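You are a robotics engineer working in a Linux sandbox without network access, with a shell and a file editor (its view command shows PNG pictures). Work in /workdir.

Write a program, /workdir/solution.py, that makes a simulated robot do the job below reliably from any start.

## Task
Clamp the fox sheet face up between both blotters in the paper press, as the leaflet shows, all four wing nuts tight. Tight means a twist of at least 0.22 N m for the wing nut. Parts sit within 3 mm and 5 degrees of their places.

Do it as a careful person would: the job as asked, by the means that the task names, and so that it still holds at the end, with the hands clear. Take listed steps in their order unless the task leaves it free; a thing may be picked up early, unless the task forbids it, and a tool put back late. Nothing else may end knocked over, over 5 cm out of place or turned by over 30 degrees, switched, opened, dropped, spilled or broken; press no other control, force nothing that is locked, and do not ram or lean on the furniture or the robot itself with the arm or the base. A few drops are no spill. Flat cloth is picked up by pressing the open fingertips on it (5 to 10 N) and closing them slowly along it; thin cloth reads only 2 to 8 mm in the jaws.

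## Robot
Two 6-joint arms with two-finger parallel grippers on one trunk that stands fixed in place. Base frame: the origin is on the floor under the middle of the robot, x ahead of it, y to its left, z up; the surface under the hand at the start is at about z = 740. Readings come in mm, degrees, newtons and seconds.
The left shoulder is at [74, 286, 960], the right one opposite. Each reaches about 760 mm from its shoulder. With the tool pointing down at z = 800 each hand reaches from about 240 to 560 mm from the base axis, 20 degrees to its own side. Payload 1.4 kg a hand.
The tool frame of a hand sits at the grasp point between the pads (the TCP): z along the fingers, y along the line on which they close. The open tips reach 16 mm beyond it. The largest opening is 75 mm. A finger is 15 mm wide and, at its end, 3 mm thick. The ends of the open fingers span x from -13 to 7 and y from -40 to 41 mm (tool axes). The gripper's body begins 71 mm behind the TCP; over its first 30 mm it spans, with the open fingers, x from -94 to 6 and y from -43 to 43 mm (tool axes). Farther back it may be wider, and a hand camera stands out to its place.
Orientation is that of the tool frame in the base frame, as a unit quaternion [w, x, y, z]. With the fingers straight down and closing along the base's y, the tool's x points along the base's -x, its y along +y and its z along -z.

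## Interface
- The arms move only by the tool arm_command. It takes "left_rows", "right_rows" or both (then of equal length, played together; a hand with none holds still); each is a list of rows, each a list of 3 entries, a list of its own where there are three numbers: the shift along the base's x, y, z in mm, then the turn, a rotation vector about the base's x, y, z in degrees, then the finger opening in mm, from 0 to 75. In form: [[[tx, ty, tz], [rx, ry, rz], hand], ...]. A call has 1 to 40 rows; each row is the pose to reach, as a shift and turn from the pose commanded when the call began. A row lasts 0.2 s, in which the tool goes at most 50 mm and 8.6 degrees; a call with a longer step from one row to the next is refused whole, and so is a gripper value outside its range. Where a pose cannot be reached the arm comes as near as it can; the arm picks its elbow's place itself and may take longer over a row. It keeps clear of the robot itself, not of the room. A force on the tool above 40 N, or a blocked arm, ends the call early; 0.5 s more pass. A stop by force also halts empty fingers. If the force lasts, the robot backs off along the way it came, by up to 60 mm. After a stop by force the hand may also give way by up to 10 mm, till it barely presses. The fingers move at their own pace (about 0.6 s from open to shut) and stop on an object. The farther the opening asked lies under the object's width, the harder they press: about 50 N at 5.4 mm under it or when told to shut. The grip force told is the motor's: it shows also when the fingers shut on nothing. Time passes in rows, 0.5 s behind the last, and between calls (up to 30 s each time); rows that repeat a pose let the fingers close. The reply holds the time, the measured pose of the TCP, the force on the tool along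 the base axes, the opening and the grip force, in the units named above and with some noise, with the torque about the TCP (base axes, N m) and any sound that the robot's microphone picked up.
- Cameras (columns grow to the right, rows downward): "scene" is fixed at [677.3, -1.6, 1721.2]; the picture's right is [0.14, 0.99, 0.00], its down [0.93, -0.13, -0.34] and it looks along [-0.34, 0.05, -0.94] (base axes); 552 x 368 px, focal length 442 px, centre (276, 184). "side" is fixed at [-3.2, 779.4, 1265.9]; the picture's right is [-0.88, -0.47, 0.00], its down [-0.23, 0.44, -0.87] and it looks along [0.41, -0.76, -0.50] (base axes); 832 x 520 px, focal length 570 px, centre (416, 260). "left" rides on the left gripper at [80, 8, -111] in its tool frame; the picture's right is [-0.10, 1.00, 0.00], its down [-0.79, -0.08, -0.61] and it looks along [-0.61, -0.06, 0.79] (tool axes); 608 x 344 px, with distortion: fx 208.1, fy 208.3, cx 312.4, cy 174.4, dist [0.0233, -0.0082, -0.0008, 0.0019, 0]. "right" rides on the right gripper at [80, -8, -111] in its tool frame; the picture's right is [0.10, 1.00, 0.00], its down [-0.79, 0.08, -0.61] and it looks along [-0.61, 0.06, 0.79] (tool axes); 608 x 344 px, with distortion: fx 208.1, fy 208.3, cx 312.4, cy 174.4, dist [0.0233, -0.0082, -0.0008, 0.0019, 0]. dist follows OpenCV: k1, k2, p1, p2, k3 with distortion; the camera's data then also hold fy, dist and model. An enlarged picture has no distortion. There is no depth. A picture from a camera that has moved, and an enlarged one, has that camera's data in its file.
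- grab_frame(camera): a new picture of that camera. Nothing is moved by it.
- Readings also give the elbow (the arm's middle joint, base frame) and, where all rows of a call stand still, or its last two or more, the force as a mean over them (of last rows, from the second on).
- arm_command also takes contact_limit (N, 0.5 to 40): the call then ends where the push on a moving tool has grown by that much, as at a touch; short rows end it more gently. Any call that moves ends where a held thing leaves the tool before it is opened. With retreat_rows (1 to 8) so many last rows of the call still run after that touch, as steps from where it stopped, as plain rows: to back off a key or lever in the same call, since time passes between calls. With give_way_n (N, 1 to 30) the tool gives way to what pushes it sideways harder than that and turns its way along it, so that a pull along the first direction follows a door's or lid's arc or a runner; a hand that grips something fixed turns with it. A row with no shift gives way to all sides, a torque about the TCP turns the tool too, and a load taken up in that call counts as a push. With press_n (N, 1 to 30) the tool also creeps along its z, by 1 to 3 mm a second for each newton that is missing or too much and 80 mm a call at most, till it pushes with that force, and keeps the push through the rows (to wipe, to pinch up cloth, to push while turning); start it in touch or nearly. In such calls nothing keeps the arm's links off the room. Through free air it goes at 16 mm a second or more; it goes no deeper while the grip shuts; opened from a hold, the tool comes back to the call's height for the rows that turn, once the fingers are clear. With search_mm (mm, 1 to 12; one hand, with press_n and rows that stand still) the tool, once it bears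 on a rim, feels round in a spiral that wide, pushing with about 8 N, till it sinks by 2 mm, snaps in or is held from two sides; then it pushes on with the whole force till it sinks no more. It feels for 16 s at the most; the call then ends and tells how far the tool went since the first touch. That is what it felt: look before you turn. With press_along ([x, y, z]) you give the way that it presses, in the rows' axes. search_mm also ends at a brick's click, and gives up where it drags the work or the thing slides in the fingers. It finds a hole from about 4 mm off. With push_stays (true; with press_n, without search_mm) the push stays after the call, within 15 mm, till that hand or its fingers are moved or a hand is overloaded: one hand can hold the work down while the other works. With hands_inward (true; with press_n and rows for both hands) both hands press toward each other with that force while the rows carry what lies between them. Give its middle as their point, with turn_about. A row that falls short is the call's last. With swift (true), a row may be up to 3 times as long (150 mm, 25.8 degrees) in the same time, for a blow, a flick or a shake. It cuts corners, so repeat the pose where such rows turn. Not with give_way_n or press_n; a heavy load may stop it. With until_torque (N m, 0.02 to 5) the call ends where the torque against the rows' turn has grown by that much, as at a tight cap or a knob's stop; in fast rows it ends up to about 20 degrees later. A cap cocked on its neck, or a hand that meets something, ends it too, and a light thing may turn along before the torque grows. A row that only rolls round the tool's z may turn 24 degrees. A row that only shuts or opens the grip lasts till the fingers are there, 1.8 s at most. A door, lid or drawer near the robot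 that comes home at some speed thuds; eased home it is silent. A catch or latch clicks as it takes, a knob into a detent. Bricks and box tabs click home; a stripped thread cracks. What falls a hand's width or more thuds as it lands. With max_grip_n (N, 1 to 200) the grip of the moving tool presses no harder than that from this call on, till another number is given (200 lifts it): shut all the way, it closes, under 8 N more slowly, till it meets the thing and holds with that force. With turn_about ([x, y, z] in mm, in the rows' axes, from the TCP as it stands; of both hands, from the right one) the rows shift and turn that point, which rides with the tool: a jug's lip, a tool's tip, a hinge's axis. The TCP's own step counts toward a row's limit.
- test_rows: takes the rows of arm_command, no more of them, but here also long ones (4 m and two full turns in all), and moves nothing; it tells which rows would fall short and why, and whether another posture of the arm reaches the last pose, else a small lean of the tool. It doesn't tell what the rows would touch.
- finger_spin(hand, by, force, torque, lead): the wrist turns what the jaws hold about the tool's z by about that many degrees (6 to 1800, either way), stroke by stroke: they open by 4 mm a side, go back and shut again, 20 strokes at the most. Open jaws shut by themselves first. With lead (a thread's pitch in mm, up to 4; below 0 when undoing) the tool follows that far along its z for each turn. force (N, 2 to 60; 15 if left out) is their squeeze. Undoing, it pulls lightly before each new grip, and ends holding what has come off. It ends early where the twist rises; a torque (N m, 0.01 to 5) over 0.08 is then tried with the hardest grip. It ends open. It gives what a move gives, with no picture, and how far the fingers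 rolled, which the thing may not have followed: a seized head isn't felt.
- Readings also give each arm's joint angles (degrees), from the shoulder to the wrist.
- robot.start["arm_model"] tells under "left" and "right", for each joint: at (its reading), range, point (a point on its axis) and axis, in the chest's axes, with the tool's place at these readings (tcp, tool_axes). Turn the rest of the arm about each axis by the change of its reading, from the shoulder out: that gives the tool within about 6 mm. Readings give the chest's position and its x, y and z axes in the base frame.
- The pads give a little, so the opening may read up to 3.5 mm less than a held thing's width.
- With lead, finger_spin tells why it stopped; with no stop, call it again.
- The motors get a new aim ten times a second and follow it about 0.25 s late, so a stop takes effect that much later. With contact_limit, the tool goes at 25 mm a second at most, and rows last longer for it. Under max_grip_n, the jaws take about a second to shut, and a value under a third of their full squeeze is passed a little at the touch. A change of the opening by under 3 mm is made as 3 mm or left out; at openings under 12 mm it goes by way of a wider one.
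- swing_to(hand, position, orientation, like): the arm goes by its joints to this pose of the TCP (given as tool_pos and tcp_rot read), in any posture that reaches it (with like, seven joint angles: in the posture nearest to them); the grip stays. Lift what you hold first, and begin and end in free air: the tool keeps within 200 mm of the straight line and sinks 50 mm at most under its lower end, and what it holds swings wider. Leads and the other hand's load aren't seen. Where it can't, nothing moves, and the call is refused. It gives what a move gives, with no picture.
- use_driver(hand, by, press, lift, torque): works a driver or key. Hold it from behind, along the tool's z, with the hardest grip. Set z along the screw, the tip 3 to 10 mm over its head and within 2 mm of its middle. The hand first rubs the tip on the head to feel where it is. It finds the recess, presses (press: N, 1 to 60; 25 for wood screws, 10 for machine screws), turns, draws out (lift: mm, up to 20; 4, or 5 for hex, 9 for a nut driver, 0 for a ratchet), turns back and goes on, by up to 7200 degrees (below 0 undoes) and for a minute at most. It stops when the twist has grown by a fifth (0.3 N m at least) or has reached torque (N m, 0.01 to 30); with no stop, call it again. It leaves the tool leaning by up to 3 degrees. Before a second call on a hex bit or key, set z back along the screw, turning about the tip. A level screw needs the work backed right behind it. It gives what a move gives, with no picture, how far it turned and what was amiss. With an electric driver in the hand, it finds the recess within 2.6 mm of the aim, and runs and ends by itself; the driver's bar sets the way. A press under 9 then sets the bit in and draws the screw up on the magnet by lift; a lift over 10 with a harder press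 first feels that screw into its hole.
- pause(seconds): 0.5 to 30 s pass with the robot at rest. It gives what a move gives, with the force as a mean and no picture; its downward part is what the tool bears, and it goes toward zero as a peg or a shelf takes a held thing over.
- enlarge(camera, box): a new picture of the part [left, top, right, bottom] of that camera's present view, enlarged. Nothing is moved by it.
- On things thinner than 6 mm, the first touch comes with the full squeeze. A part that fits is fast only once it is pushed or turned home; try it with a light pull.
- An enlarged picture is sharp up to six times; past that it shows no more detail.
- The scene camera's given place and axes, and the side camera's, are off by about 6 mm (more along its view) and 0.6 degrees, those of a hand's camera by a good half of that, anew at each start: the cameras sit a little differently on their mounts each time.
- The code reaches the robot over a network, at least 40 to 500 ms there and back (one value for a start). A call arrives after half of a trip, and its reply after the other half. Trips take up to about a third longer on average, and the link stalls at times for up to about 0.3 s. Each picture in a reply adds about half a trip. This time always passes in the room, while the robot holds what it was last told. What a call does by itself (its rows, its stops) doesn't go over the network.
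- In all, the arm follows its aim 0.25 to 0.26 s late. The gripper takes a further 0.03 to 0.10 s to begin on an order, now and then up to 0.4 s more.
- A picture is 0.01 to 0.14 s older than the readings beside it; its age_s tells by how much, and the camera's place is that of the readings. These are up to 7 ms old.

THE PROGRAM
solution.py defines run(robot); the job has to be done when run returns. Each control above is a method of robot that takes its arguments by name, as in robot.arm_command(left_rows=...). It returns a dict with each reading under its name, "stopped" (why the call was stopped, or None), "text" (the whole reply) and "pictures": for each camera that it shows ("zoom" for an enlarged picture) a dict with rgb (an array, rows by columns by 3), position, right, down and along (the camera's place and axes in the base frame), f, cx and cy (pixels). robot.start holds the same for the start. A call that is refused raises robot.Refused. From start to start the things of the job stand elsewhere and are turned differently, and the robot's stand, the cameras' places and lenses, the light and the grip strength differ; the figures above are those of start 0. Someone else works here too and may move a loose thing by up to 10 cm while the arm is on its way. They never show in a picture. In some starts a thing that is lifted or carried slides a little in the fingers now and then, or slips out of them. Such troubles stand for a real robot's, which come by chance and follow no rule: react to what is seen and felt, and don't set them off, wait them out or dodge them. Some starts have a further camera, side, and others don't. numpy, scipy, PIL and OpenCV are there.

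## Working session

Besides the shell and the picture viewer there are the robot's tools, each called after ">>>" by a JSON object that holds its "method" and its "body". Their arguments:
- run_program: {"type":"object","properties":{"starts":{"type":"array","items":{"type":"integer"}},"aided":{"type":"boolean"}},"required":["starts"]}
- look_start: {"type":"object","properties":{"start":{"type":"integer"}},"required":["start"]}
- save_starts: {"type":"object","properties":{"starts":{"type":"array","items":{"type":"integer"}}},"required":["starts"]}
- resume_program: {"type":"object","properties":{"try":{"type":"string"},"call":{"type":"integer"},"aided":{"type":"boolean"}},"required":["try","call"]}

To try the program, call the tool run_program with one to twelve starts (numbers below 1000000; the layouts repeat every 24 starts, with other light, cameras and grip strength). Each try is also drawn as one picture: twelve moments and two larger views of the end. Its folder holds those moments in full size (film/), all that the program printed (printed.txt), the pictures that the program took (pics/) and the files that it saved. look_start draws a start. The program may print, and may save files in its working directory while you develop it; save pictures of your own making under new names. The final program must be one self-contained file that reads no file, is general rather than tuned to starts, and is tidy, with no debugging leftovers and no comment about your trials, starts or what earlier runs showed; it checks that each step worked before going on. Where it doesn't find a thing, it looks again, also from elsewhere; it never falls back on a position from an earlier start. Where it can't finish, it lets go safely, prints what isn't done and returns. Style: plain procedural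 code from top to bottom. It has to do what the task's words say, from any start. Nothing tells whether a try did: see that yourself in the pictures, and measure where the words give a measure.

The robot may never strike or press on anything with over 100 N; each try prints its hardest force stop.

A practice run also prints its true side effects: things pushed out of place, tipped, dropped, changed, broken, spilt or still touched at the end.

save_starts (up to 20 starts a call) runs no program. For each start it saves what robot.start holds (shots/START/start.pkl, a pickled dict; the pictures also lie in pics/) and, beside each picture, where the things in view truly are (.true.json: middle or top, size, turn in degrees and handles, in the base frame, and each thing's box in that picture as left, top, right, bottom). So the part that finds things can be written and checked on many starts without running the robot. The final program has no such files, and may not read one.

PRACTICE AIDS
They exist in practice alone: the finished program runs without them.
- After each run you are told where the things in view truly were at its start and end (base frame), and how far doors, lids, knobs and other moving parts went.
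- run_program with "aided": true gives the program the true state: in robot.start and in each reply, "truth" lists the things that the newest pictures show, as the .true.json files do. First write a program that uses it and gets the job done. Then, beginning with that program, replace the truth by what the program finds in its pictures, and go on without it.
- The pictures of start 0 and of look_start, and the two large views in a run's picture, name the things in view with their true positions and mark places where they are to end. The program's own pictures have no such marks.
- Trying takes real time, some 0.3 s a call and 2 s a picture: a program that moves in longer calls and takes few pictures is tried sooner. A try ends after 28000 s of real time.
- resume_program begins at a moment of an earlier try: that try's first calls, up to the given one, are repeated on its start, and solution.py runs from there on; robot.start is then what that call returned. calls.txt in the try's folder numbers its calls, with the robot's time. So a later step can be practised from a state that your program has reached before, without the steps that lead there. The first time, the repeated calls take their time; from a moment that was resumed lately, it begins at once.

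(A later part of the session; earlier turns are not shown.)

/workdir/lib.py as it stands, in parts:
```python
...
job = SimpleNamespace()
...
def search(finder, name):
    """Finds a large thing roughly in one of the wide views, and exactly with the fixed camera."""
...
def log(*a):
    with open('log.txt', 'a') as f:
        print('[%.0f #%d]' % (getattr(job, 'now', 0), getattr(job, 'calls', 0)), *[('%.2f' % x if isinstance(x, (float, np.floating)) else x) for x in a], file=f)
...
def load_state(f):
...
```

```bash
cd /workdir && grep -n "fox_edge" -A2 src_bak_065/h_sheets.py; for d in 060_start87 064_start111 074_start111 074_start135 074_start137 074_start149 061_start101 060_start85 061_start104; do echo == $d; grep -E "PLAN|touch \[|ease|_drift" runs/$d/log.txt | tail -4 | cut -c1-170; done
```

```text
== 060_start87
[824 #708] touch [ 0.79 -0.44 -0.67] [-1.5 -2.1  4.1]
[1027 #799] touch [-0.73  0.32 -3.68] [-3.   0.5  3.1]
[1239 #901] touch [-0.66  0.14 -3.91] [-2.4  0.8  7.3]
[1836 #1370] touch [-0.55 -0.04 -2.24] [-3.3  1.2  2.6]
== 064_start111
[1978 #1320] touch [-1.34 -0.25 -2.89] [-0.8 -0.8  7.5]
[2004 #1332] touch [-1.4   0.14 -3.06] [-0.4  0.   7.9]
[2041 #1355] touch [-3.05  1.55 -4.38] [-1.   0.5  6. ]
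[2379 #1559] touch [-0.58 -0.01 -2.55] [-4.4  1.3  2.4]
== 074_start111
[317 #233] PLAN right 36 [-0.2  -0.98  0.01]
[330 #243] 085_drift [-5.7  -5.86  5.47] [-0.03 -0.28  0.3 ] 0.68
[333 #245] touch [ 0.63  0.3   0.21  0.14 -0.54  0.06] [0.9 0.6 0.3]
[336 #247] ease [ 0.8  -0.55 -0.8   0.16  0.27 -0.15] 4.20
== 074_start135
[976 #867] touch [-0.66 -0.07 -3.34] [-3.  -3.   0.7]
[1118 #926] touch [-1.49  0.38 -1.78] [-0.5 -0.6  3.4]
[1327 #1027] touch [-2.26  0.37 -3.21] [-1.4  0.9 10.2]
[1556 #1141] touch [-0.25  0.26 -2.81] [-1.1  1.5  4. ]
== 074_start137
[938 #699] touch [-1.18  1.64  1.  ] [0.6 1.4 6.3]
[992 #741] touch [1.02 3.25 0.38] [-0.1  1.3  6. ]
[1297 #908] touch [ 0.73 -0.21 -1.79] [-2.5  0.1  8.6]
[1515 #1012] touch [-0.45  0.29 -3.66] [-3.6  1.9  3.7]
== 074_start149
[946 #766] touch [-0.88  0.32 -3.43] [-3.2  0.7  2.5]
[1140 #841] touch [-2.42  1.02 -4.28] [0.1 0.6 5. ]
[1333 #929] touch [-3.17 -0.04 -4.68] [-1.7 -0.5  5.3]
[1534 #1023] touch [-0.43 -0.21 -2.61] [-4.6  0.2  2.7]
== 061_start101
[1290 #884] touch [ 0.36  0.39 -6.5 ] [0.3 0.  0.9]
[1320 #906] touch [-0.82 -0.49 -2.85] [-2.6 -0.6  2. ]
[1517 #989] touch [-0.69  0.67 -3.6 ] [-1.9  1.2  6.1]
[1726 #1078] touch [-1.07  0.16 -1.9 ] [-0.8 -0.2  7.2]
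== 060_start85
[1451 #1273] touch [ 0.46 -0.47 -2.52] [-1.5 -2.   3.8]
[1665 #1376] touch [-0.03  0.63 -3.4 ] [0.  0.4 4.6]
[1944 #1529] touch [-0.01  0.5  -2.99] [-1.9  0.3  7.8]
[2173 #1628] touch [ 0.14 -0.18 -2.94] [-1.7  0.1  2.8]
== 061_start104
[1071 #710] touch [-1.81  1.15 -3.79] [-1.5  0.8  5.2]
[1095 #721] touch [-1.96  0.34 -3.68] [-1.9  0.5  5. ]
[1119 #733] touch [-2.08  0.28 -3.61] [-0.9  0.2  4.5]
[1326 #838] touch [-3.74 -0.57 -4.94] [-1.3  0.1  4.6]
```

```bash
cd /workdir && grep -n "snapshot laid2" -A75 runs/074_start137/log.txt | cut -c1-210
```

```text
162:[280 #224] snapshot laid2
163-[280 #225] 085_base [ 0.38  0.03 -0.    0.    0.    0.09] 0.76
164-[280 #226] rough [-3.81  7.13 -6.  ]
165-[280 #226] 086_laid 2 [-3.66  6.68 -5.67] 0.56 120
166-[280 #226] slide with right [-25. -34.] 1.03 [ 0.42  0.37 -0.83] [ 36.99  45.83   5.04 -87.86   3.11 -94.61] [-3.66  6.68 -5.67]
167-[286 #227] regain right False [ 0.1   0.93 -0.39  0.12 -0.04 -0.03]
168-[298 #232] touched [-1.4  -1.35  0.06 -0.38  0.14  0.02] [ 0.17 -0.31  0.27  0.36 -0.22  0.11]
169-[298 #233] 087_laid 2 [-2.66  9.13 -5.67] 0.64 96
170-[300 #235] 088_laid 2 [-1.51 10.98 -5.67] 0.63 97
171-[300 #235]   drag [ -3.24 -11.65] want [-0.32  0.75 -1.55] got [-0.09 -0.53 -0.14  2.08 -1.3 ] e [ 0.09  1.45 -0.95] slip [-7.04 -4.45] 2.10
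172-[303 #237] 089_laid 2 [-0.06 13.28 -5.49] 0.62 100
173-[303 #237]   drag [ -5.24 -12.34] want [-0.34  0.89 -1.48] got [-0.05 -0.72  0.09  2.1  -1.38] e [ 0.63  2.01 -1.05] slip [-8.92 -4.77] 2.94
174-[305 #239] 090_laid 2 [ 0.79 14.98 -5.49] 0.62 105
175-[305 #239]   drag [ -7.74 -13.09] want [-0.35  1.02 -1.38] got [ 0.01 -0.53  0.15  2.82 -1.9 ] e [ 1.    2.   -0.63] slip [-11.83  -6.37] 4.12
176-[305 #239] slid [ 0.79 14.98 -5.49] 31.86 4.12
177-[313 #243] regain right False [-0.64  0.1  -1.71 -0.05  0.17  0.02]
178-[318 #245] 091_base [ 0.17 -0.02 -0.    0.    0.   -0.02] 0.74
179-[318 #246] rough [ 2.2  15.12 -6.  ]
180-[318 #246] 092_laid 2 [ 2.05 16.27 -5.67] 0.53 120
181-[318 #246] slide with right [-25. -34.] 1.68 [ 0.48  0.43 -0.77] [ 36.88  46.6    6.24 -95.78   3.74 -82.5 ] [ 2.05 16.27 -5.67]
182-[324 #247] regain right False [-0.12  0.24 -0.52  0.16  0.09 -0.16]
183-[335 #251] touched [-1.04  0.19 -0.15  0.15  0.25 -0.12] [ 0.13 -0.11  0.22 -0.04  0.06 -0.3 ]
184-[335 #252] 093_laid 2 [ 3.2  19.57 -5.67] 0.59 93
185-[337 #254] 094_laid 2 [ 4.75 22.42 -5.67] 0.59 94
186-[337 #254]   drag [-14.5  -15.74] want [-0.54  1.57 -1.24] got [-0.13 -0.74 -0.07  2.22 -1.1 ] e [ 0.08  2.23 -0.83] slip [-7.94 -4.32] 2.10
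187-[339 #256] 095_laid 2 [ 5.75 25.42 -5.25] 0.61 97
188-[339 #256]   drag [-17.46 -16.97] want [-0.52  1.55 -1.17] got [ 0.01 -0.69  0.06  2.48 -1.11] e [ 0.42  2.43 -0.95] slip [-9.62 -4.36] 2.94
189-[339 #256] slid [ 5.75 25.42 -5.25] 19.58 2.94
190-[346 #260] regain right False [ 0.36 -1.64 -2.05 -0.14  0.25 -0.18]
191-[352 #262] 096_base [ 0.2   0.08 -0.    0.    0.   -0.04] 0.73
192-[352 #263] rough [ 6.22 29.11 -6.  ]
193-[352 #263] 097_laid 2 [ 7.07 29.66 -4.62] 0.57 120
194-[352 #263] slide with left [ 0. 17.] 0.77 [ 0.68 -0.22 -0.69] [ -10.44   37.02   33.82 -114.23   -5.71   77.39] [ 7.07 29.66 -4.62]
195-[357 #264] regain left False [-0.1   0.   -0.    0.    0.04 -0.09]
196-[369 #271] touched [ 2.52 -3.94  4.69 -1.62 -0.73 -0.1 ] [-0.13 -0.02  0.16 -1.08 -1.01  1.01]
197-[369 #272] 098_laid 2 [ 7.37 29.51 -4.53] 0.64 84
198-[371 #274] 099_laid 2 [ 7.52 28.96 -4.29] 0.64 85
199-[371 #274]   drag [  1.32 -30.62] want [ 0.42 -0.72 -1.62] got [ 0.05  0.16  0.09 -0.51 -0.99] e [ 1.51  1.13 -0.57] slip [-0.18 -2.54] 1.50
200-[373 #276] 100_laid 2 [ 7.52 28.96 -4.29] 0.64 84
201-[373 #276]   drag [  1.31 -30.11] want [ 0.44 -0.75 -1.63] got [-0.01  0.43 -0.01 -0.7  -1.39] e [ 1.41  1.3  -0.54] slip [ 0.41 -4.26] 2.10
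202-[375 #278] 101_laid 2 [ 8.07 27.11 -3.69] 0.66 85
203-[375 #278]   drag [  1.47 -30.1 ] want [ 0.48 -0.83 -1.65] got [ 0.14  0.48  0.08 -1.11 -0.99] e [ 1.62  2.15 -0.9 ] slip [-0.12 -1.23] 2.94
204-[377 #280] 102_laid 2 [ 7.52 22.26 -4.29] 0.65 85
205-[377 #280]   drag [  0.77 -28.47] want [ 0.48 -0.82 -1.65] got [-0.01  0.69  0.02 -1.28 -1.59] e [ 1.71  3.11 -0.44] slip [-0.53  0.06] 2.94
206-[378 #282] 103_laid 2 [ 7.52 19.71 -3.96] 0.66 85
207-[378 #282]   drag [ -0.34 -23.77] want [ 0.48 -0.8  -1.66] got [ 0.07  0.58 -0.   -1.2  -1.21] e [ 1.7   3.05 -0.82] slip [ 0.34 -1.  ] 2.94
208-[380 #284] 104_laid 2 [ 7.22 16.86 -3.96] 0.65 85
209-[380 #284]   drag [ -1.   -21.35] want [ 0.48 -0.77 -1.66] got [ 0.14  0.56 -0.06 -0.99 -1.4 ] e [ 1.66  2.87 -0.87] slip [ 0.08 -0.06] 2.94
210-[382 #286] 105_laid 2 [ 5.62 12.01 -4.08] 0.51 86
211-[382 #286]   drag [ -1.52 -18.58] want [ 0.47 -0.74 -1.67] got [-0.01  0.6  -0.13 -0.81 -1.79] e [ 1.56  2.72 -0.61] slip [-0.24 -0.06] 2.94
212-[383 #288] 106_laid 2 [ 4.47 10.71 -0.54] 0.39 87
213-[383 #288]   drag [ -1.63 -13.51] want [ 0.47 -0.71 -1.67] got [-0.06  0.44  0.04 -0.68 -1.79] e [ 1.65  2.59 -0.49] slip [ 0.59 -3.32] 4.12
214-[385 #290] 107_laid 2 [ 4.47 10.56 -0.36] 0.43 87
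215-[385 #290]   drag [ -0.24 -11.6 ] want [ 0.65 -1.15 -1.74] got [ 0.03  0.66  0.01 -1.3  -1.23] e [ 2.04  3.8  -0.57] slip [ 0.55 -3.21] 5.76
216-[388 #292] 108_laid 2 [ 4.47 10.26 -0.27] 0.40 86
217-[388 #292]   drag [ -0.25 -11.47] want [ 0.7  -1.26 -1.76] got [ 0.08  0.78  0.16 -1.82 -1.  ] e [ 2.55  5.66 -0.49] slip [ 0.52 -1.92] 8.00
218-[391 #294] 109_laid 2 [ 4.47 10.26 -0.27] 0.37 86
219-[391 #294]   drag [ -0.33 -11.19] want [ 0.74 -1.36 -1.78] got [ 0.12  0.81  0.12 -1.79 -0.9 ] e [ 3.33  7.58 -0.23] slip [ 0.69 -1.24] 8.00
220-[392 #296] 110_laid 2 [ 4.47 10.26 -0.27] 0.43 86
221-[392 #296]   drag [ -0.18 -11.19] want [ 0.8 -1.5 -1.8] got [-0.28  0.9  -0.04 -1.41 -2.68] e [3.27 7.13 1.01] slip [-1.55 -7.59] 8.00
222-[392 #296] slid [ 4.47 10.26 -0.27] 26.36 8.00
223-[401 #300] regain left False [ 0.08  0.2  -0.18  0.01  0.02  0.03]
224-[406 #302] 111_base [ 0.22 -0.24 -0.    0.    0.    0.04] 0.57
225-[406 #303] rough [-1.84 -8.88 -8.  ]
226-[406 #303] 112_laid 2 [-1.84 -8.88 -7.58] 0.47 120
227-[406 #303] slide with right [ 25. -34.] 0.53 [ 0.52  0.38 -0.77] [ 43.15  48.99   3.38 -95.18  -3.56  80.81] [-1.84 -8.88 -7.58]
228-[411 #304] regain right False [ 0.52  0.15 -0.43  0.13 -0.03  0.05]
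229-[424 #309] touched [ 1.02  0.49  0.29  0.33 -0.21  0.01] [-0.17  0.01  0.12 -0.53  0.16 -0.01]
230-[424 #310] 113_laid 2 [-2.39 -9.73 -7.04] 0.31 84
231-[426 #312] 114_laid 2 [-2.54 -8.13 -7.76] 0.30 83
232-[426 #312]   drag [11.77  6.41] want [ 0.41 -1.6   0.6 ] got [ 0.14  0.18  0.01 -0.49  0.01] e [1.53 0.22 1.22] slip [ 0.78 -1.29] 1.50
233-[427 #314] 115_laid 2 [-2.14 -6.53 -8.12] 0.31 83
234-[427 #314]   drag [11.48  5.02] want [ 0.45 -1.72  0.46] got [-0.09  0.15  0.07 -0.62  0.12] e [1.74 0.25 1.33] slip [ 0.25 -0.57] 1.50
235-[428 #316] 116_laid 2 [-1.14 -4.08 -5.36] 0.33 84
236-[428 #316]   drag [10.48  3.94] want [ 0.48 -1.79  0.39] got [-0.08  0.38  0.01 -1.59  0.47] e [1.72 1.16 1.11] slip [-0.06  0.85] 1.50
237-[429 #318] 117_laid 2 [ 0.16 -1.23 -3.29] 0.45 83
```

```bash
cd /workdir && cat t50.py; echo; cat t51.py; echo; sed -n 1,60p src/dev.py; ls src_bak_065; grep -n "def sheet_places" -A12 src_bak_065/h_sheets.py
```

```text
import re,glob,sys
for d in sorted(glob.glob('runs/06[14]_start*')+sum([glob.glob('runs/%s_start*'%a) for a in sys.argv[1:]],[]),key=lambda s:int(s.split('start')[1])):
    L=open(d+'/log.txt').read().splitlines()
    try: i=[k for k,l in enumerate(L) if 'snapshot laid2' in l][0]
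    except: continue
    j=max(k for k in range(i) if 'PLAN' in L[k])
    s=d.split('start')[1]+' '+' '.join(L[j].split()[3:5])
    for l in L[j:i]:
        if '_held' in l: s+=' | '+l.split()[2][:3]+' '+re.sub(r'\s+',' ',l.split('_held')[1])
    for l in L[i:]:
        if '_laid 2' in l: s+=' => '+re.search(r'\[[^\]]*\]',l.split('_laid')[1])[0]; break
    print(s)

from off import *
import re,glob,sys
for d in sorted(sum([glob.glob('runs/%s_start*'%a) for a in sys.argv[1:]],[]),key=lambda s:int(s.split('start')[1])):
    L=open(d+'/log.txt').read().splitlines()
    s=d.split('start')[1]
    for idx in range(3):
        try: i=[k for k,l in enumerate(L) if 'snapshot laid%d'%idx in l][0]
        except: continue
        load_state(d+'/state_laid%d.pkl'%idx)
        T=job.sheets[idx].T
        fwd=-T[:3,1]; 
        for l in L[i:]:
            if '_laid %d'%idx in l: o=np.array(re.search(r'\[([^\]]*)\]',l.split('_laid')[1])[1].split(),float); break
        w=job.base[:3,:3]@np.r_[o[:2],0]
        dr=[l for l in L[:i] if '_drift' in l][-1]; dr=np.array(re.search(r'\[([^\]]*)\]',l.split(']',1)[1] if 0 else dr.split('_drift')[1])[1].split(),float)
        t=[l for l in L[:i] if 'touch [' in l][-1]; t=np.array(re.search(r'\[([^\]]*)\]',t.split('touch')[1])[1].split(),float)
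        n=sum('slide with' in l for l in L[i:next((k for k in range(i+1,len(L)) if 'snapshot' in L[k] and 'trouble' not in L[k]),len(L))])
        s+=' | %5.1f %5.1f %4.1f  dz %4.1f t %4.1f %4.1f n%d'%(w@fwd,np.cross(fwd,w)[2],o[2],dr[2],t[:3]@fwd,t[2],n)
    print(s)

# development aids
import pickle, time, os
np.set_printoptions(precision=2, suppress=True, linewidth=200)
_n = [0]
def log(*a):
    with open('log.txt', 'a') as f:
        print('[%.0f #%d]' % (getattr(job, 'now', 0), getattr(job, 'calls', 0)), *[('%.2f' % x if isinstance(x, (float, np.floating)) else x) for x in a], file=f)
def overlay(view):
    im = np.ascontiguousarray(view.image[:, :, ::-1].astype('u1'))
    v, uv, w, g = getattr(job, 'last_fit', (None,) * 4)
    if v is view:
        for p, gg, ww in zip(uv, g, w):
            if abs(p).max() < 5000: cv2.circle(im, (int(p[0]), int(p[1])), 1, (0, 255, 0) if gg > .3 else (0, 0, 255) if ww > .3 else (255, 0, 0), -1)
    return im
def show(name, view, *a, **extra):
    _n[0] += 1
    os.makedirs('dbg', exist_ok=True)
    f = 'dbg/%03d_%s' % (_n[0], name)
    cv2.imwrite(f + '.jpg', overlay(view), [1, 88])
    pickle.dump(dict(rgb=view.image.astype('u1'), T=view.T, f=view.f, centre=view.centre, screens=view.screens, tools=[tool_pose(x) for x in job.arms], gaps=[x.gap for x in job.arms], **extra), open(f + '.pkl', 'wb'))
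    log(f[4:], *a)
def load_view(f):
    d = pickle.load(open(f, 'rb'))
    return SimpleNamespace(image=d['rgb'].astype('f4'), decoys=np.zeros(d['rgb'].shape[:2], 'f4'), **d)
class Spy:
    def __init__(s, r): s.r = r; s.start = r.start; s.Refused = r.Refused; job.calls = 0; job.truth = r.start.get('truth')
    def __getattr__(s, k):
        def call(**kw):
            job.calls += 1
            r = getattr(s.r, k)(**kw)
            job.now = r.get('time_s', getattr(job, 'now', 0))
            if r.get('truth'): job.truth = r['truth']
            odd = [l for l in r['text'].split('\n') if not l.startswith(('time_s', 'left_', 'right_', 'chest', 'left joints', 'right joints', 'taken')) and 'times; it has' not in l]
            if odd: log('   >>', k, ' | '.join(odd)[:400])
            return r
        return call
KINDS = dict(NUT=NUT, WASHER=WASHER, PLATE=PLATE, BLOTTER=BLOTTER, FOX=FOX)
class _P(pickle.Pickler):
    def persistent_id(s, o):
        for k, v in KINDS.items():
            if o is v: return k
class _U(pickle.Unpickler):
    def persistent_load(s, k): return KINDS[k]
def snapshot(name):
    d = {k: v for k, v in vars(job).items() if k not in ('robot', 'last_fit', 'mishaps')}
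    with open('state_%s.pkl' % name, 'wb') as f: _P(f).dump((d, job.robot.start))
    log('snapshot', name)
def load_state(f):
    d, start = _U(open(f, 'rb')).load()
    vars(job).update(d)
    for a in job.arms: a.burden = getattr(a, 'burden', 0 * Z)
    for k, v in dict(setbacks=0, chance=np.random.default_rng(0), home=None, stacked=3, surveyed=True, troubled=False, closed=job.plate.state=='laid').items():
        if not hasattr(job, k): setattr(job, k, v)
    if not hasattr(job, 'seats'): job.seats = new_seats()
    for seat in job.seats: seat.tight = getattr(seat, 'tight', False)
    return start
def restore(robot, f):
    start = load_state(f); calls = job.calls
    now = robot.start
    job.mishaps = (Trouble, robot.Refused, ValueError, cv2.error)
__pycache__
a_geom.py
b_arm.py
c_vis.py
d_shapes.py
dev.py
e_survey.py
f_cal.py
g_grip.py
h_sheets.py
i_plate.py
j_small.py
k_nuts.py
l_moving.py
m_steps.py
23:def sheet_places(index):
24-    """The poses in which the sheet may be laid on the base; a blotter may lie either way up."""
25-    kind = job.sheets[index].kind
26-    return [job.base @ flat(0, 0, stack_height(index) + kind.half[2], yaw) @ pose(rot(Y, flip), LAID_SHORT[index] * Y)
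27-            for yaw in (0, 180) for flip in ((0,) if kind is FOX else (0, 180))]
28-
29-
30-def propped(place, kind, tilt):
31-    """The sheet with its far edge at its place and its held edge raised."""
32-    return turned(place, apply(place, -kind.half[1] * Y), unit(np.cross(place[:3, 1], Z)), tilt)
33-
34-
35-def sheet_grip(kind, side, lean):
```

```bash
cd /workdir && cat src/b_arm.py
```

```text
# ---------------------------------------------------------------- arm model

JOINT_RANGE = np.array([[-148, 148], [-88, 118], [-88, 85], [-178, -2], [-88, 88], [-118, 118.0]])
UPPER_ARM, FOREARM, WRIST, HAND = 264.0, np.array([245.0, 0, 60]), 74.0, np.array([44.0, 0, 166.3])
FRICTION_BAND = np.array([0.19, 0.7, 0.45, 0.35, 0.34, 0.34])
GEAR_PLAY = 0.15
SOFTNESS = np.array([0.8, 0.8, 0.8, 5.7, 5.7, 5.7])
# Spread of the arm's errors: joint zeros, sag, place of the arm, mount of its camera.
ERROR_SPREAD = np.array([1, 1, 2, 3, 3, 2, 0.01, 0.1, 0.3, 0.5, 0.4, 0.01,
                         15, 15, 15, 4, 4, 4, 0.4, 0.4, 0.4])


def chain(arm, q):
    """Points on the joint axes, the axes and the tool pose for joint angles q."""
    R1 = rot(Z, q[0])
    R2, R3, R4 = (R1 @ rot(Y, pitch) for pitch in np.cumsum(q[1:4]))
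    R5 = R4 @ rot(X, q[4])
    R6 = R5 @ rot(Z, q[5]) @ FLIP
    steps = [arm.root, R1 @ [20, 0, 0], R2[:, 2] * UPPER_ARM, R3 @ FOREARM, -R4[:, 2] * WRIST, 0 * Z]
    points = np.cumsum(steps, axis=0)
    axes = np.array([Z, R1[:, 1], R1[:, 1], R1[:, 1], R4[:, 0], R5[:, 2]])
    return points, axes, pose(R6, points[5] + R6 @ HAND)


def forward(arm, q):
    return chain(arm, q)[2]


def levers(arm, q, point=0 * Z):
    """For each joint, how far a degree moves the point that lies at this offset from the TCP."""
    points, axes, T = chain(arm, q)
    return np.radians(np.cross(axes, T[:3, 3] + point - points))


def inverse(arm, T):
    """Joint angles for a tool pose, and how many mm the arm is short of full stretch."""
    wrist = T[:3, 3] - T[:3, :3] @ HAND - arm.root
    pan = heading(wrist)
    M = rot(Z, -pan) @ T[:3, :3] @ FLIP
    pitch, side, roll = np.degrees([np.arctan2(M[0, 2], M[2, 2]), np.arcsin(np.clip(-M[1, 2], -1, 1)),
                                    np.arctan2(M[1, 0], M[1, 1])])
    v = rot(Z, -pan) @ wrist - [20, 0, 0] + rot(Y, pitch)[:, 2] * WRIST
    span, fore = np.hypot(v[0], v[2]), np.linalg.norm(FOREARM)
    bend = np.arccos(np.clip((span ** 2 - UPPER_ARM ** 2 - fore ** 2) / (2 * UPPER_ARM * fore), -1, 1))
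    lift = np.degrees(np.arctan2(v[0], v[2]) - np.arctan2(fore * np.sin(bend), UPPER_ARM + fore * np.cos(bend)))
    elbow = np.degrees(bend - np.arctan2(FOREARM[0], FOREARM[2]))
    return np.array([pan, lift, elbow, pitch - lift - elbow, side, roll]), UPPER_ARM + fore - span


def gravity_torques(arm, q):
    points, axes, T = chain(arm, q)
    masses = [(1, 1.4, points[1:3].mean(0)), (2, 1.0, points[2:4].mean(0)), (4, 0.9, points[4]),
              (5, 0.7, points[4] + 85 * T[:3, 2])]
    torques = np.zeros(6)
    for joint, kg, centre in masses:
        torques[:joint + 1] += (np.cross(centre - points, -0.00981 * kg * Z) * axes).sum(1)[:joint + 1]
    return torques - [0, 7, 4, 0, 0, 0]


def load_torques(arm, q):
    """The joint torques from the burden, the force that is expected on the tool."""
    return np.degrees(levers(arm, q)) @ arm.burden / 1000 if arm.burden.any() else np.zeros(6)


def joint_errors(arm, q):
    return arm.errors[:6] + arm.errors[6:12] * (gravity_torques(arm, q) + load_torques(arm, q))


def true_pose(arm, q, play=0.0):
    return shifted(forward(arm, q + joint_errors(arm, q) + play * np.eye(6)[0]), arm.errors[12:15])


def joints_for(arm, T):
    """Joint readings that truly put the tool at T, and the room left to the arm's limits."""
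    q, spare = inverse(arm, shifted(T, -arm.errors[12:15]))
    q = q - joint_errors(arm, q - arm.errors[:6])
    room = np.minimum(q - JOINT_RANGE[:, 0], JOINT_RANGE[:, 1] - q).min() - 1.5
    return q, min(room, spare - 3, (q[2] + 64) / 2)


def tool_pose(arm):
    return true_pose(arm, arm.q, arm.play)


def camera_mount(arm):
    return twisted(arm.mount, arm.errors[15:])


def read_pose(reading, name):
    w, x, y, z = reading[name + "_tcp_rot"]
    return pose(Rotation.from_quat([x, y, z, w]).as_matrix(), reading[name + "_tool_pos"])


def read_joints(arm, reading):
    """The joint angles, from their own readings and the finer one of the tool's position."""
    signs = [-arm.side, 1, 1, 1, arm.side, arm.side]
    q = (np.delete(reading[arm.name + "_joint angles"], 2) - [0, 0, 90, 90, 90, 0]) * signs
    L = levers(arm, q)
    return q + L @ np.linalg.solve(L.T @ L + 4 * np.eye(3), reading[arm.name + "_tool_pos"] - forward(arm, q)[:3, 3])


def make_arm(name):
    start = job.robot.start
    first_axis = start["arm_model"][name]["point"][0]
    T = read_pose(start, name)
    arm = SimpleNamespace(name=name, side=1 if name == "left" else -1, command=T, errors=np.zeros(21),
                          root=np.add(start["chest position"], [first_axis[0], first_axis[1], 0]),
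                          mount=inv(T) @ camera_pose(start["pictures"][name]), play=0.0,
                          opening=75.0, held=None, hold=None, load=None, burden=0 * Z, sag=np.zeros(6),
                          adrift=False, calibrated=False)
    arm.q = read_joints(arm, start)
    return arm


def note(reply):
    """Takes over the readings of a reply."""
    for arm in job.arms:
        if arm.name + "_tool_pos" in reply:
            q = read_joints(arm, reply)
            arm.play = np.clip(arm.play - (q[0] - arm.q[0]), -GEAR_PLAY, GEAR_PLAY)
            arm.q, arm.angles = q, list(reply[arm.name + "_joint angles"])
            arm.gap = reply[arm.name + "_finger_gap"]
            arm.force = np.array(reply.get(arm.name + "_mean force", reply[arm.name + "_wrist_force"]))
            arm.torque = np.array(reply[arm.name + "_wrist_torque"])  # DEV
    return reply


# ---------------------------------------------------------------- clearance

def hand_balls(opening):
    """Balls (x, y, z, radius) that fill the hand, in tool axes."""
    finger = [(4, 1.5, 14, 2), (-3, 1.5, 14, 2), (3, 2.5, 5, 3), (-11, 2.5, 4, 3), (2, 3.5, -6, 4),
              (-19, 3.5, -6, 4), (0, 6, -20, 6), (-16, 6, -20, 6), (-32, 5, -20, 6), (-4, 10, -38, 10),
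              (-26, 10, -38, 10), (-48, 9, -40, 9), (-6, 16, -57, 12), (-34, 16, -57, 12),
              (-62, 16, -57, 12), (-86, 16, -57, 11)]
    balls = [(x, s * (y + opening / 2), z, r) for x, y, z, r in finger for s in (1, -1)]
    balls += [(x, y, -78, 12) for x in (-5, -32, -60, -86) for y in (-32, 0, 32)]
    balls += [(-44, 0, z, 31) for z in (-105, -135)] + [(-44, 0, -170, 40), (-84, 0, -100, 16)]
    balls += [(x, 0, -124, 10) for x in (10, 35, 60)] + [(87, 0, -121, 20)]
    return np.array(balls, float)


def tool_balls(T, opening, load=None):
    balls = hand_balls(opening)
    if load is not None:
        balls = np.vstack([balls, load])
    return np.c_[apply(T, balls[:, :3]), balls[:, 3]]


def arm_balls(arm, q, opening, load=None):
    points, axes, T = chain(arm, q + arm.errors[:6])
    links = [points[2] + f * (points[3] - points[2]) for f in (0, 0.25, 0.5, 0.75, 1)]
    links += [points[4] + 45 * axes[4], points[1:3].mean(0)]
    balls = np.vstack([np.c_[links, np.full(len(links), 42.0)], tool_balls(T, opening, load)])
    return balls + np.r_[arm.errors[12:15], 0]


def clearances(balls, skip=()):
    """For each thing of the room, the least distance to it from the balls."""
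    return np.array([(box_distance(T, half, balls[..., :3]) - balls[..., 3]).min(-1)
                     for name, (T, half) in obstacles().items() if not name.startswith(tuple(skip))])


def clearance(balls, skip=()):
    return clearances(balls, skip).min()


def arms_apart(arm, balls):
    other = job.arms[arm is job.arms[0]]
    theirs = arm_balls(other, other.q, other.opening, other.load)[::2]
    ours = balls.reshape(-1, 4)[::3]
    return (np.linalg.norm(ours[:, None, :3] - theirs[:, :3], axis=2) - ours[:, 3:] - theirs[:, 3]).min()


def posture_ok(arm, T, opening, margin, skip=(), load=None):
    q, room = joints_for(arm, T)
    return room > 0 and clearance(arm_balls(arm, q, opening, load), skip) > margin


def leg_clear(arm, qa, qb, margin):
    """Whether the joints can go straight from qa to qb; less room is asked to things close to the ends."""
    for degrees in (12, 1.5):
        steps = int(np.abs((qb - qa) * [1.5, 1.5, 1.2, 1, 1, 0.6]).max() / degrees) + 2
        balls = np.array([arm_balls(arm, q, arm.opening, arm.load) for q in np.linspace(qa, qb, steps)])
        room = clearances(balls)
        if (room.min(1) < np.minimum(margin, room[:, [0, -1]].min(1) - 1)).any() or arms_apart(arm, balls) < 25:
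            return False
    return True


def plan(arm, goal, margin=22):
    """Joint waypoints from the present posture to the goal that keep clear of the room."""
    def raised(q, height, back):
        T = true_pose(arm, q)
        inward = unit((arm.root - T[:3, 3]) * [1, 1, 0])
        high = joints_for(arm, shifted(T, height * Z + back * inward))[0]
        return np.clip(high, JOINT_RANGE[:, 0] + [4, 4, 26, 4, 4, 4], JOINT_RANGE[:, 1] - 4)

    lifts = [(0, 0), (35, 0), (80, 10), (140, 30), (210, 60)]
    pairs = sorted(itertools.product(lifts, lifts), key=lambda p: p[0][0] + p[1][0])
    routes = [[raised(arm.q, *a)] * (a[0] > 0) + [raised(goal, *b)] * (b[0] > 0) for a, b in pairs]
    for a, b in pairs:
        first, last = raised(arm.q, *a), raised(goal, *b)
        for folded in ([5, -5, -85], [-10, 0, -75]):
            middle = (first + last) / 2
            middle[1:4] = folded
            routes.append([first, middle, last])
    known = {}
    ends = clearances(np.array([arm_balls(arm, q, arm.opening, arm.load) for q in (arm.q, goal)]))
    for route in routes:
        points = [arm.q] + route + [goal]
        room = clearances(np.array([arm_balls(arm, q, arm.opening, arm.load) for q in points]))
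        if (room.min(1) < np.minimum(margin, ends.min(1) - 1)).any():
            continue
        for qa, qb in zip(points, points[1:]):
            key = (qa.tobytes(), qb.tobytes())
            if key not in known:
                known[key] = leg_clear(arm, qa, qb, margin)
            if not known[key]:
                break
        else:
            return points[1:]
    if margin > 8:
        return plan(arm, goal, margin / 2)
    raise Trouble("no clear way for the %s arm" % arm.name)


# ---------------------------------------------------------------- motion

def send(arm, commands, opening=None, **options):
    """Plays commanded tool poses as rows and returns the last reply."""
    if opening is not None:
        arm.opening = float(np.clip(opening, 0, 75))
    for first in range(0, len(commands), 40):
        part = commands[first:first + 40]
        steps = [between(arm.command, T) for T in part]
        rows = [[d[:3].tolist(), d[3:].tolist(), arm.opening] for d in steps]
        reply = note(job.robot.arm_command(**{arm.name + "_rows": rows}, **options))
        record(arm, [arm.command] + part, options)  # DEV
        arm.command = part[-1]
        if reply["stopped"]:
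            arm.command, arm.adrift = forward(arm, arm.q), True
            break
        short = re.search(r"out of reach.*?row (\d+)", reply["text"])
        if short:
            arm.command, arm.adrift = part[min(int(short[1]), len(part)) - 1], True
            break
    return reply


def joint_rows(arm, waypoints, speed, start=None):
    """Commanded poses along joint waypoints at up to speed mm a row, eased at both ends."""
    points = [inverse(arm, arm.command)[0] if start is None else start] + list(waypoints)
    fine = [points[0]]
    for qa, qb in zip(points, points[1:]):
        count = int(np.abs(qb - qa).max() / 2) + 1
        fine += [qa + (qb - qa) * (i + 1) / count for i in range(count)]
    poses = [forward(arm, q) for q in fine]
    steps = np.array([between(A, B) for A, B in zip(poses, poses[1:])])
    cost = np.maximum(np.linalg.norm(steps[:, :3], axis=1) / speed,
                      np.linalg.norm(steps[:, 3:], axis=1) / min(8.0, speed / 3))
    along = np.r_[0, np.cumsum(cost + 1e-9)]
    count = int(along[-1]) + 1
    pace = np.r_[0.5, np.ones(count - 1), 0.5] if count > 2 else np.ones(count)
    marks = np.cumsum(pace) / pace.sum() * along[-1]
    return [forward(arm, np.array([np.interp(m, along, joint) for joint in np.transpose(fine)])) for m in marks]


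def against_friction(arm, goal, start):
    """The joint command that ends at the goal readings although the joints drag."""
    drag = FRICTION_BAND * np.clip((goal - start) / 0.12, -1, 1)
    command = goal + arm.sag + drag - SOFTNESS * load_torques(arm, goal)
    return np.clip(command, JOINT_RANGE[:, 0] + 0.3, JOINT_RANGE[:, 1] - 0.3)


def goal_joints(arm, T):
    q, room = joints_for(arm, T)
    if room < -30:
        raise Trouble("out of the %s arm's reach" % arm.name)
    q[0] -= np.clip(arm.play - 3 * (q[0] - arm.play - arm.q[0]), -GEAR_PLAY, GEAR_PLAY)
    return q


def checked(reply):
    if reply["stopped"]:
        raise (Slip if "left the tool" in reply["stopped"] else Trouble)("the arm was stopped: " + reply["stopped"])
    return reply


def regain(arm):
    """Sets the commanded pose anew, in free air: it drifts over many calls, and is lost where one ends early."""
    T = forward(arm, against_friction(arm, arm.q, arm.q))
    x, y, z, w = Rotation.from_matrix(T[:3, :3]).as_quat()
    try:
        note(job.robot.swing_to(hand=arm.name, position=T[:3, 3].tolist(), orientation=[w, x, y, z], like=arm.angles))
    except job.robot.Refused as refusal:  # DEV
        return log("REGAIN refused", refusal)  # DEV
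    except job.robot.Refused:
        return
    log("regain", arm.name, arm.adrift, between(T, forward(arm, arm.q)))  # DEV
    arm.command, arm.adrift = T, False


def travel_joints(arm, goal, speed=46):
    """Goes to a posture in free air by a clear way, slowing down at its corners."""
    regain(arm)
    route, rows = plan(arm, goal), []
    route = [against_friction(arm, end, start) for start, end in zip([arm.q] + route, route)]
    for start, end in zip([None] + route, route):
        rows += joint_rows(arm, [end], speed, start)
    return checked(send(arm, rows))


def travel(arm, T, opening=None, speed=46):
    """Takes the tool to a pose in free air, with the other arm folded away."""
    if opening is not None and abs(opening - arm.opening) > 2:
        arm.opening = opening
    park(job.arms[arm is job.arms[0]])
    return travel_joints(arm, goal_joints(arm, T), speed)


def glide_route(arm, poses):
    """Joint commands that take the tool along straight lines through the poses."""
    route, here, q = [], tool_pose(arm), arm.q
    for T in poses:
        d = between(here, T)
        count = int(max(np.linalg.norm(d[:3]) / 8, np.linalg.norm(d[3:]) / 4)) + 1
        for i in range(count):
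            goal = goal_joints(arm, twisted(here, d * (i + 1) / count))
            route.append(against_friction(arm, goal, q))
            q = goal
        here = T
    return route


def glide(arm, *poses, opening=None, speed=20, **options):
    return send(arm, joint_rows(arm, glide_route(arm, poses), speed), opening, **options)


def wrist_step(arm, shift):
    """The change of the wrist's joints that shifts the tool so in the level."""
    L = levers(arm, arm.q + arm.errors[:6], 10 * tool_pose(arm)[:3, 2])[3:5, :2]
    return np.r_[0, 0, 0, np.linalg.solve(L @ L.T + 0.3 * np.eye(2), L @ shift), 0]


def settle(arm, T, within=0.8, tries=6):
    """Corrects the command until the readings put the tool at T; the wrist takes up the last bit."""
    for _ in range(tries):
        if arm.adrift:
            regain(arm)
        off = between(tool_pose(arm), T)
        aside, close = np.hypot(*off[:2]), abs(off[2]) < 1 + within and np.linalg.norm(off[3:]) < 1.4
        if close and aside < within:
            return
        goal = goal_joints(arm, T)
        if close and aside < 3:
            goal = arm.q + wrist_step(arm, off[:2])
        moving = np.abs(goal - arm.q) > 0.05
        command = np.where(moving, against_friction(arm, goal, arm.q), inverse(arm, arm.command)[0])
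        checked(send(arm, joint_rows(arm, [command], 20)))
        limit = 0.4 + np.linalg.norm(arm.burden) / 3
        arm.sag = np.clip(arm.sag + 0.3 * (goal - arm.q) * moving, -limit, limit)
    log("settle gave up", between(tool_pose(arm), T))  # DEV


def trim(arm, miss):
    """Takes up with the wrist alone the level miss that the function tells; the other joints rest in their friction."""
    leads, each = np.outer([0, 0.3, -0.3], np.ones(6)), np.arange(6)
    for _ in range(8):
        log("trim", miss())  # DEV
        step = -wrist_step(arm, miss())
        way = (np.sign(step) * (np.abs(step) > [1, 1, 1, 0.11, 0.14, 1])).astype(int)
        if not way.any():
            return
        goal = arm.q + step * np.abs(way)
        checked(send(arm, [forward(arm, goal + leads[way, each] - SOFTNESS * load_torques(arm, goal))] * 2))
        leads[way, each] += 0.7 * (goal - arm.q) * np.abs(way)


def dip(arm, depth):
    """Lowers the tool by the shoulder alone, which keeps it on a known arc however the joints stick."""
    turn = FRICTION_BAND[1] - depth / levers(arm, arm.q + arm.errors[:6])[1, 2]
    rest = arm.q - SOFTNESS * load_torques(arm, arm.q)
    angles = np.linspace(0, turn, int(depth / 2.5) + 3)
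    return checked(send(arm, [forward(arm, rest + np.eye(6)[1] * angle) for angle in angles]))


def dip_way(arm):
    """How the tool moves for each mm that it dips."""
    way = levers(arm, arm.q + arm.errors[:6])[1]
    return -way / way[2]


def fingers(arm, opening):
    """Opens or shuts the fingers and returns the gap."""
    send(arm, [arm.command], opening)
    return arm.gap


def park(arm):
    """Folds the arm away to its own side, out of the fixed camera's view of the board."""
    goal = np.array([85 * arm.side, -5, 5, -20, 0, 0.0])
    if np.abs(goal - arm.q).max() > 5:
        travel_joints(arm, goal)
```

```bash
cd /workdir && cat > t68.py <<'EOF'
from off import *
import re,glob,sys
rows=[]
vec=lambda s:np.array(re.search(r'\[([^\]]*)\]',s)[1].split(),float)
for d in sorted(sum([glob.glob('runs/%s_start*'%a) for a in sys.argv[1:]],[])):
    L=open(d+'/log.txt').read().splitlines()
    for idx in range(3):
        try: i=[k for k,l in enumerate(L) if 'snapshot laid%d'%idx in l][0]
        except: continue
        load_state(d+'/state_laid%d.pkl'%idx)
        T=job.sheets[idx].T;fwd=-T[:3,1];side=np.cross(Z,fwd)
        for l in L[i:]:
            if '_laid %d'%idx in l: o=vec(l.split('_laid')[1]); break
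        w=job.base[:3,:3]@np.r_[o[:2],0]
        dl=[l for l in L[:i] if '_drift' in l][-1]; dr=vec(dl.split('_drift')[1]); found=float(dl.split()[-1])
        t=vec([l for l in L[:i] if 'touch [' in l][-1].split('touch')[1])
        e=[l for l in L[:i] if ' ease [' in l][-1]; ev=vec(e.split('ease')[1]); above=float(e.split()[-1])
        pl=[l for l in L[:i] if 'PLAN' in l][-1].split()
        tilt=int(pl[4])
        aim=(T[:3,3]-job.base[:3,3])@fwd
        rows.append((idx,dr@fwd,dr@side,dr[2],found,tilt,t[:3]@fwd,t[2],ev[:3]@fwd,above,w@fwd-aim-t[:3]@fwd,w@side-t[:3]@side,o[2],int(d.split('start')[1])))
R=np.array(rows);np.save('t68.npy',R)
for idx in range(3):
    r=R[R[:,0]==idx]; r=r[np.argsort(r[:,1])]
    print('sheet',idx,len(r),'mean moved %.1f sd %.1f'%(r[:,10].mean(),r[:,10].std()))
    print(' corr',np.round([np.corrcoef(r[:,k],r[:,10])[0,1] for k in (1,2,3,5,6,7,8,9)],2),'side corr',np.round([np.corrcoef(r[:,k],r[:,11])[0,1] for k in (1,2,3)],2))
    if idx==2:
        for x in r: print('%3d dfwd %5.1f dside %5.1f dz %5.1f (%.2f) tilt %d tf %4.1f tz %4.1f ef %4.1f above %4.1f => %5.1f %5.1f %5.1f'%(x[13],*x[1:13]))
EOF
python3 t68.py 060 061 064 074
```

```text
sheet 0 48 mean moved 4.4 sd 10.2
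 corr [ 0.08 -0.39 -0.25  0.62  0.    0.18 -0.05 -0.04] side corr [-0.53  0.22  0.61]
sheet 1 48 mean moved 2.0 sd 1.8
 corr [ 0.04 -0.14 -0.04   nan -0.18  0.1   0.12  0.08] side corr [-0.63  0.43  0.58]
sheet 2 48 mean moved 3.3 sd 5.8
 corr [ 0.59 -0.06 -0.41   nan -0.12  0.43  0.27  0.01] side corr [-0.36  0.36  0.31]
135 dfwd  -6.6 dside   6.9 dz   6.1 (0.70) tilt 36 tf  0.5 tz -0.8 ef  0.1 above  0.3 =>  -2.6   3.3  -1.9
111 dfwd  -5.9 dside   5.7 dz   5.5 (0.68) tilt 36 tf  0.3 tz  0.2 ef -0.5 above  4.2 =>  -2.8  13.1 -10.4
111 dfwd  -5.1 dside   5.9 dz   5.0 (0.78) tilt 36 tf -0.4 tz -2.4 ef  0.2 above  3.3 => -16.4   5.5  -0.9
 87 dfwd  -4.5 dside   4.3 dz   5.4 (0.85) tilt 36 tf  0.3 tz -2.4 ef -0.2 above  1.9 => -11.5   5.4  -0.9
144 dfwd  -2.1 dside   2.5 dz   2.2 (0.60) tilt 36 tf  0.4 tz  0.2 ef  0.0 above  3.8 =>  -0.9   0.7  -0.8
137 dfwd  -2.0 dside   4.1 dz   0.7 (0.66) tilt 36 tf  0.1 tz  0.0 ef -0.0 above  0.2 =>   6.0   3.0  -5.7
132 dfwd  -2.0 dside  -0.8 dz  -0.5 (0.57) tilt 36 tf -0.5 tz  2.1 ef  0.0 above  2.5 =>   9.0  -1.4   0.9
136 dfwd  -1.9 dside   3.5 dz   4.0 (0.67) tilt 36 tf -1.3 tz -3.0 ef -0.3 above  3.9 =>   8.5  -0.0  -0.2
 99 dfwd  -1.8 dside  -2.9 dz   0.5 (0.81) tilt 36 tf  0.5 tz  2.5 ef  1.4 above  1.7 =>  -3.0   2.0  -0.9
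 98 dfwd  -1.7 dside  -5.4 dz   1.9 (0.87) tilt 36 tf -0.4 tz -0.1 ef -0.1 above  3.5 =>  -0.5  -2.0   1.0
118 dfwd  -1.2 dside   0.9 dz  -0.8 (0.89) tilt 36 tf -2.0 tz  0.7 ef  0.3 above -0.5 =>   1.3  -0.6  -0.6
 84 dfwd  -1.1 dside  -1.9 dz  -1.4 (0.72) tilt 36 tf  0.0 tz  2.2 ef  0.4 above  0.3 =>  -1.7   1.2  -0.8
116 dfwd  -1.0 dside  -2.8 dz  -1.1 (0.80) tilt 36 tf -0.3 tz  4.1 ef  0.5 above  0.4 =>   5.1  -0.0   0.7
112 dfwd  -0.9 dside   0.5 dz   2.0 (0.86) tilt 36 tf -1.1 tz -0.5 ef  0.1 above  1.8 =>   5.6  -2.0   1.5
102 dfwd  -0.9 dside  -0.3 dz   2.5 (0.76) tilt 36 tf -0.2 tz  0.6 ef  0.7 above  4.4 =>   1.2  -1.2   0.7
 92 dfwd  -0.9 dside  -2.8 dz  -0.5 (0.68) tilt 36 tf -0.2 tz  0.7 ef  0.3 above  0.3 =>   6.2  -0.4   0.9
100 dfwd  -0.9 dside   2.1 dz   0.6 (0.79) tilt 36 tf -2.2 tz -0.4 ef -0.1 above -0.2 =>   1.8   0.7  -0.8
114 dfwd  -0.8 dside  -0.3 dz   0.3 (0.91) tilt 36 tf  1.1 tz  4.5 ef  0.6 above  3.2 =>   3.4  -0.2   0.7
133 dfwd  -0.8 dside   1.6 dz   1.9 (0.67) tilt 36 tf -0.3 tz -2.8 ef  0.4 above  2.4 =>   0.6  -0.2  -0.6
115 dfwd  -0.8 dside   0.9 dz   1.2 (0.91) tilt 36 tf  0.7 tz  2.3 ef -0.2 above  1.3 =>  -1.9  -0.9   0.5
149 dfwd  -0.7 dside   3.4 dz   1.3 (0.74) tilt 36 tf  0.4 tz  6.0 ef  0.9 above  4.2 =>   9.3   0.1  -0.4
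103 dfwd  -0.7 dside   1.6 dz   1.4 (0.85) tilt 36 tf -0.7 tz -0.3 ef  0.8 above  1.6 =>   7.6  -0.7   1.3
109 dfwd  -0.6 dside   1.5 dz   1.5 (0.65) tilt 36 tf  0.6 tz -0.9 ef  0.6 above  1.3 =>   0.8   2.1  -1.2
 96 dfwd  -0.6 dside   0.6 dz   2.0 (0.83) tilt 36 tf -1.3 tz -1.8 ef  0.4 above  2.0 =>   5.8   0.2  -0.4
 91 dfwd  -0.4 dside   2.1 dz   1.2 (0.81) tilt 36 tf -1.0 tz  2.1 ef  1.1 above  1.4 =>   3.5   1.3  -0.0
 85 dfwd  -0.4 dside   2.0 dz   1.9 (0.97) tilt 36 tf  0.0 tz  0.6 ef -0.3 above  3.0 =>  13.1  13.5   0.5
 88 dfwd  -0.4 dside  -0.3 dz   2.0 (0.74) tilt 36 tf -0.3 tz  1.0 ef  0.1 above  2.4 =>  -1.4   0.4  -0.2
 89 dfwd  -0.4 dside   0.5 dz   0.4 (0.85) tilt 36 tf -0.1 tz  2.0 ef  0.9 above  1.5 =>   3.4   2.1  -1.7
107 dfwd  -0.3 dside  -2.9 dz   1.0 (0.77) tilt 36 tf -0.7 tz -0.6 ef -0.3 above  2.1 =>   0.4  -0.1   1.0
105 dfwd  -0.3 dside   2.1 dz   0.9 (0.71) tilt 36 tf -0.6 tz  0.9 ef  0.9 above  2.4 =>   0.5  -1.1   0.7
121 dfwd  -0.3 dside   1.5 dz  -0.6 (0.64) tilt 36 tf -1.0 tz  4.5 ef  0.1 above  4.6 =>  10.4  -0.7   1.1
108 dfwd  -0.2 dside  -1.4 dz   0.7 (0.86) tilt 36 tf -1.5 tz  3.1 ef -0.8 above  2.6 =>   7.3  -0.7   1.6
 86 dfwd   0.0 dside   0.6 dz  -1.1 (0.85) tilt 36 tf  0.5 tz  3.3 ef  1.7 above -0.8 =>   4.6   2.1  -1.3
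128 dfwd   0.2 dside   3.0 dz   1.7 (0.76) tilt 36 tf  1.0 tz  2.2 ef  1.4 above  2.1 =>  10.5  -0.1   0.3
 94 dfwd   0.3 dside   0.9 dz  -0.1 (0.91) tilt 36 tf -0.6 tz  2.0 ef  0.2 above  0.6 =>  -1.1  -0.0  -0.2
 93 dfwd   0.3 dside  -1.4 dz   0.8 (0.70) tilt 36 tf -0.1 tz  2.3 ef -0.5 above  1.0 =>   2.5   1.3  -0.1
110 dfwd   0.5 dside  -0.8 dz   0.1 (0.86) tilt 36 tf  0.3 tz  4.1 ef  1.0 above  2.0 =>   6.0   0.3  -0.1
134 dfwd   0.6 dside   0.8 dz   1.0 (0.87) tilt 36 tf -0.1 tz  0.2 ef  0.1 above  1.2 =>  -2.3   0.6  -0.6
123 dfwd   0.7 dside   8.1 dz  -1.3 (0.63) tilt 36 tf  1.8 tz  2.5 ef  1.3 above  1.0 =>  10.6   0.5   0.9
 90 dfwd   0.8 dside  -0.9 dz  -0.1 (0.86) tilt 36 tf  1.1 tz  4.1 ef -0.2 above  1.3 =>   5.5  -0.7   1.7
 97 dfwd   1.0 dside   1.7 dz   2.3 (0.77) tilt 36 tf -0.2 tz  2.6 ef -0.4 above  4.6 =>   0.3  -1.2   0.4
117 dfwd   1.2 dside   1.2 dz   0.7 (0.81) tilt 36 tf -1.0 tz  2.4 ef  1.2 above  1.7 =>   6.6   0.1   0.7
104 dfwd   1.2 dside   3.3 dz  -0.7 (0.75) tilt 36 tf  0.1 tz  3.1 ef  2.0 above  0.1 =>  10.2   1.6  -1.0
106 dfwd   1.7 dside  -3.7 dz   0.8 (0.73) tilt 36 tf -0.9 tz  3.0 ef -0.6 above  2.6 =>  -0.5  -1.4   0.4
101 dfwd   2.5 dside   3.1 dz   1.7 (0.75) tilt 36 tf -0.8 tz  2.4 ef  0.3 above  4.5 =>  14.8   2.3   1.0
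 95 dfwd   2.6 dside  -4.2 dz   0.5 (0.74) tilt 36 tf -2.0 tz  2.4 ef  0.9 above  3.9 =>   8.5   4.0   0.9
113 dfwd   2.7 dside  -4.1 dz  -8.1 (0.63) tilt 36 tf -0.6 tz  2.9 ef  1.9 above -7.4 =>   5.3   2.3  -1.5
119 dfwd   2.8 dside   0.6 dz   0.5 (0.74) tilt 36 tf -1.4 tz  1.0 ef  0.3 above  1.7 =>  10.1   1.4  -0.4
numpy/lib/_function_base_impl.py:3065: RuntimeWarning: invalid value encountered in divide
  c /= stddev[:, None]
numpy/lib/_function_base_impl.py:3066: RuntimeWarning: invalid value encountered in divide
  c /= stddev[None, :]
```

```bash
cd /workdir && cat peek.py; cat mm.py; python3 mm.py 3 1 runs/074_start137/dbg/08[4-9]_*.jpg runs/074_start137/dbg/09[027]_*.jpg; grep -n "def whim" -A6 src/*.py; grep -n "offset" src/e_survey.py src/m_steps.py src/l_moving.py
```

```text
import numpy as np
def run(robot):
    s=robot.start
    print({k:s[k] for k in s if k.startswith('right') and k[6:] in('tool_pos','tcp_rot','wrist_force','finger_gap')})
    for cam in ('right','side','scene'):
        try: r=robot.grab_frame(camera=cam)
        except Exception as e: continue
        for t in r.get('truth',[]):
            if t['name'] in('blotter','fox sheet') and cam=='right': print(cam,t['name'],t['centre'],t['yaw'],t.get('tilt'))
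    r=robot.enlarge(camera='right',box=[150,60,470,300])
import sys,cv2,numpy as np
# usage: mm.py ncols scale files...
nc=int(sys.argv[1]); sc=float(sys.argv[2])
ims=[]
for f in sys.argv[3:]:
    im=cv2.imread(f)
    if im is None: print('missing',f); continue
    if sc!=1: im=cv2.resize(im,None,fx=sc,fy=sc,interpolation=cv2.INTER_AREA if sc<1 else cv2.INTER_CUBIC)
    cv2.putText(im,f.split('/')[-1][:-4],(3,14),0,0.45,(0,255,255),1); ims.append(im)
H=max(i.shape[0] for i in ims);W=max(i.shape[1] for i in ims)
ims=[cv2.copyMakeBorder(i,0,H-i.shape[0],0,W-i.shape[1],0) for i in ims]
while len(ims)%nc: ims.append(ims[0]*0)
cv2.imwrite('/workdir/pics/m.png',np.vstack([np.hstack(ims[i:i+nc]) for i in range(0,len(ims),nc)]))
src/m_steps.py:213:def whim():
src/m_steps.py-214-    """A random amount for rating a choice; it grows with each setback without progress, so other ways get tried."""
src/m_steps.py-215-    return 2.5 * job.setbacks * job.chance.random() if job.setbacks and progress() <= job.reached else 0.0
src/m_steps.py-216-
src/m_steps.py-217-
src/m_steps.py-218-def attempt(step):
src/m_steps.py-219-    """Runs a step; after trouble it makes the hands safe, looks round anew and goes on with the step."""
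src/e_survey.py:9:    return SimpleNamespace(kind=kind, T=T, state=state, offset=np.zeros(3))
src/e_survey.py:71:    offsets = np.stack(np.meshgrid(*[np.arange(-reach, reach + 1, 2.0)] * 2, indexing="ij"), -1)
src/e_survey.py:74:        beyond = (np.abs(offsets @ rot(Z, yaw)[:2, :2]) - half).max(-1)
```

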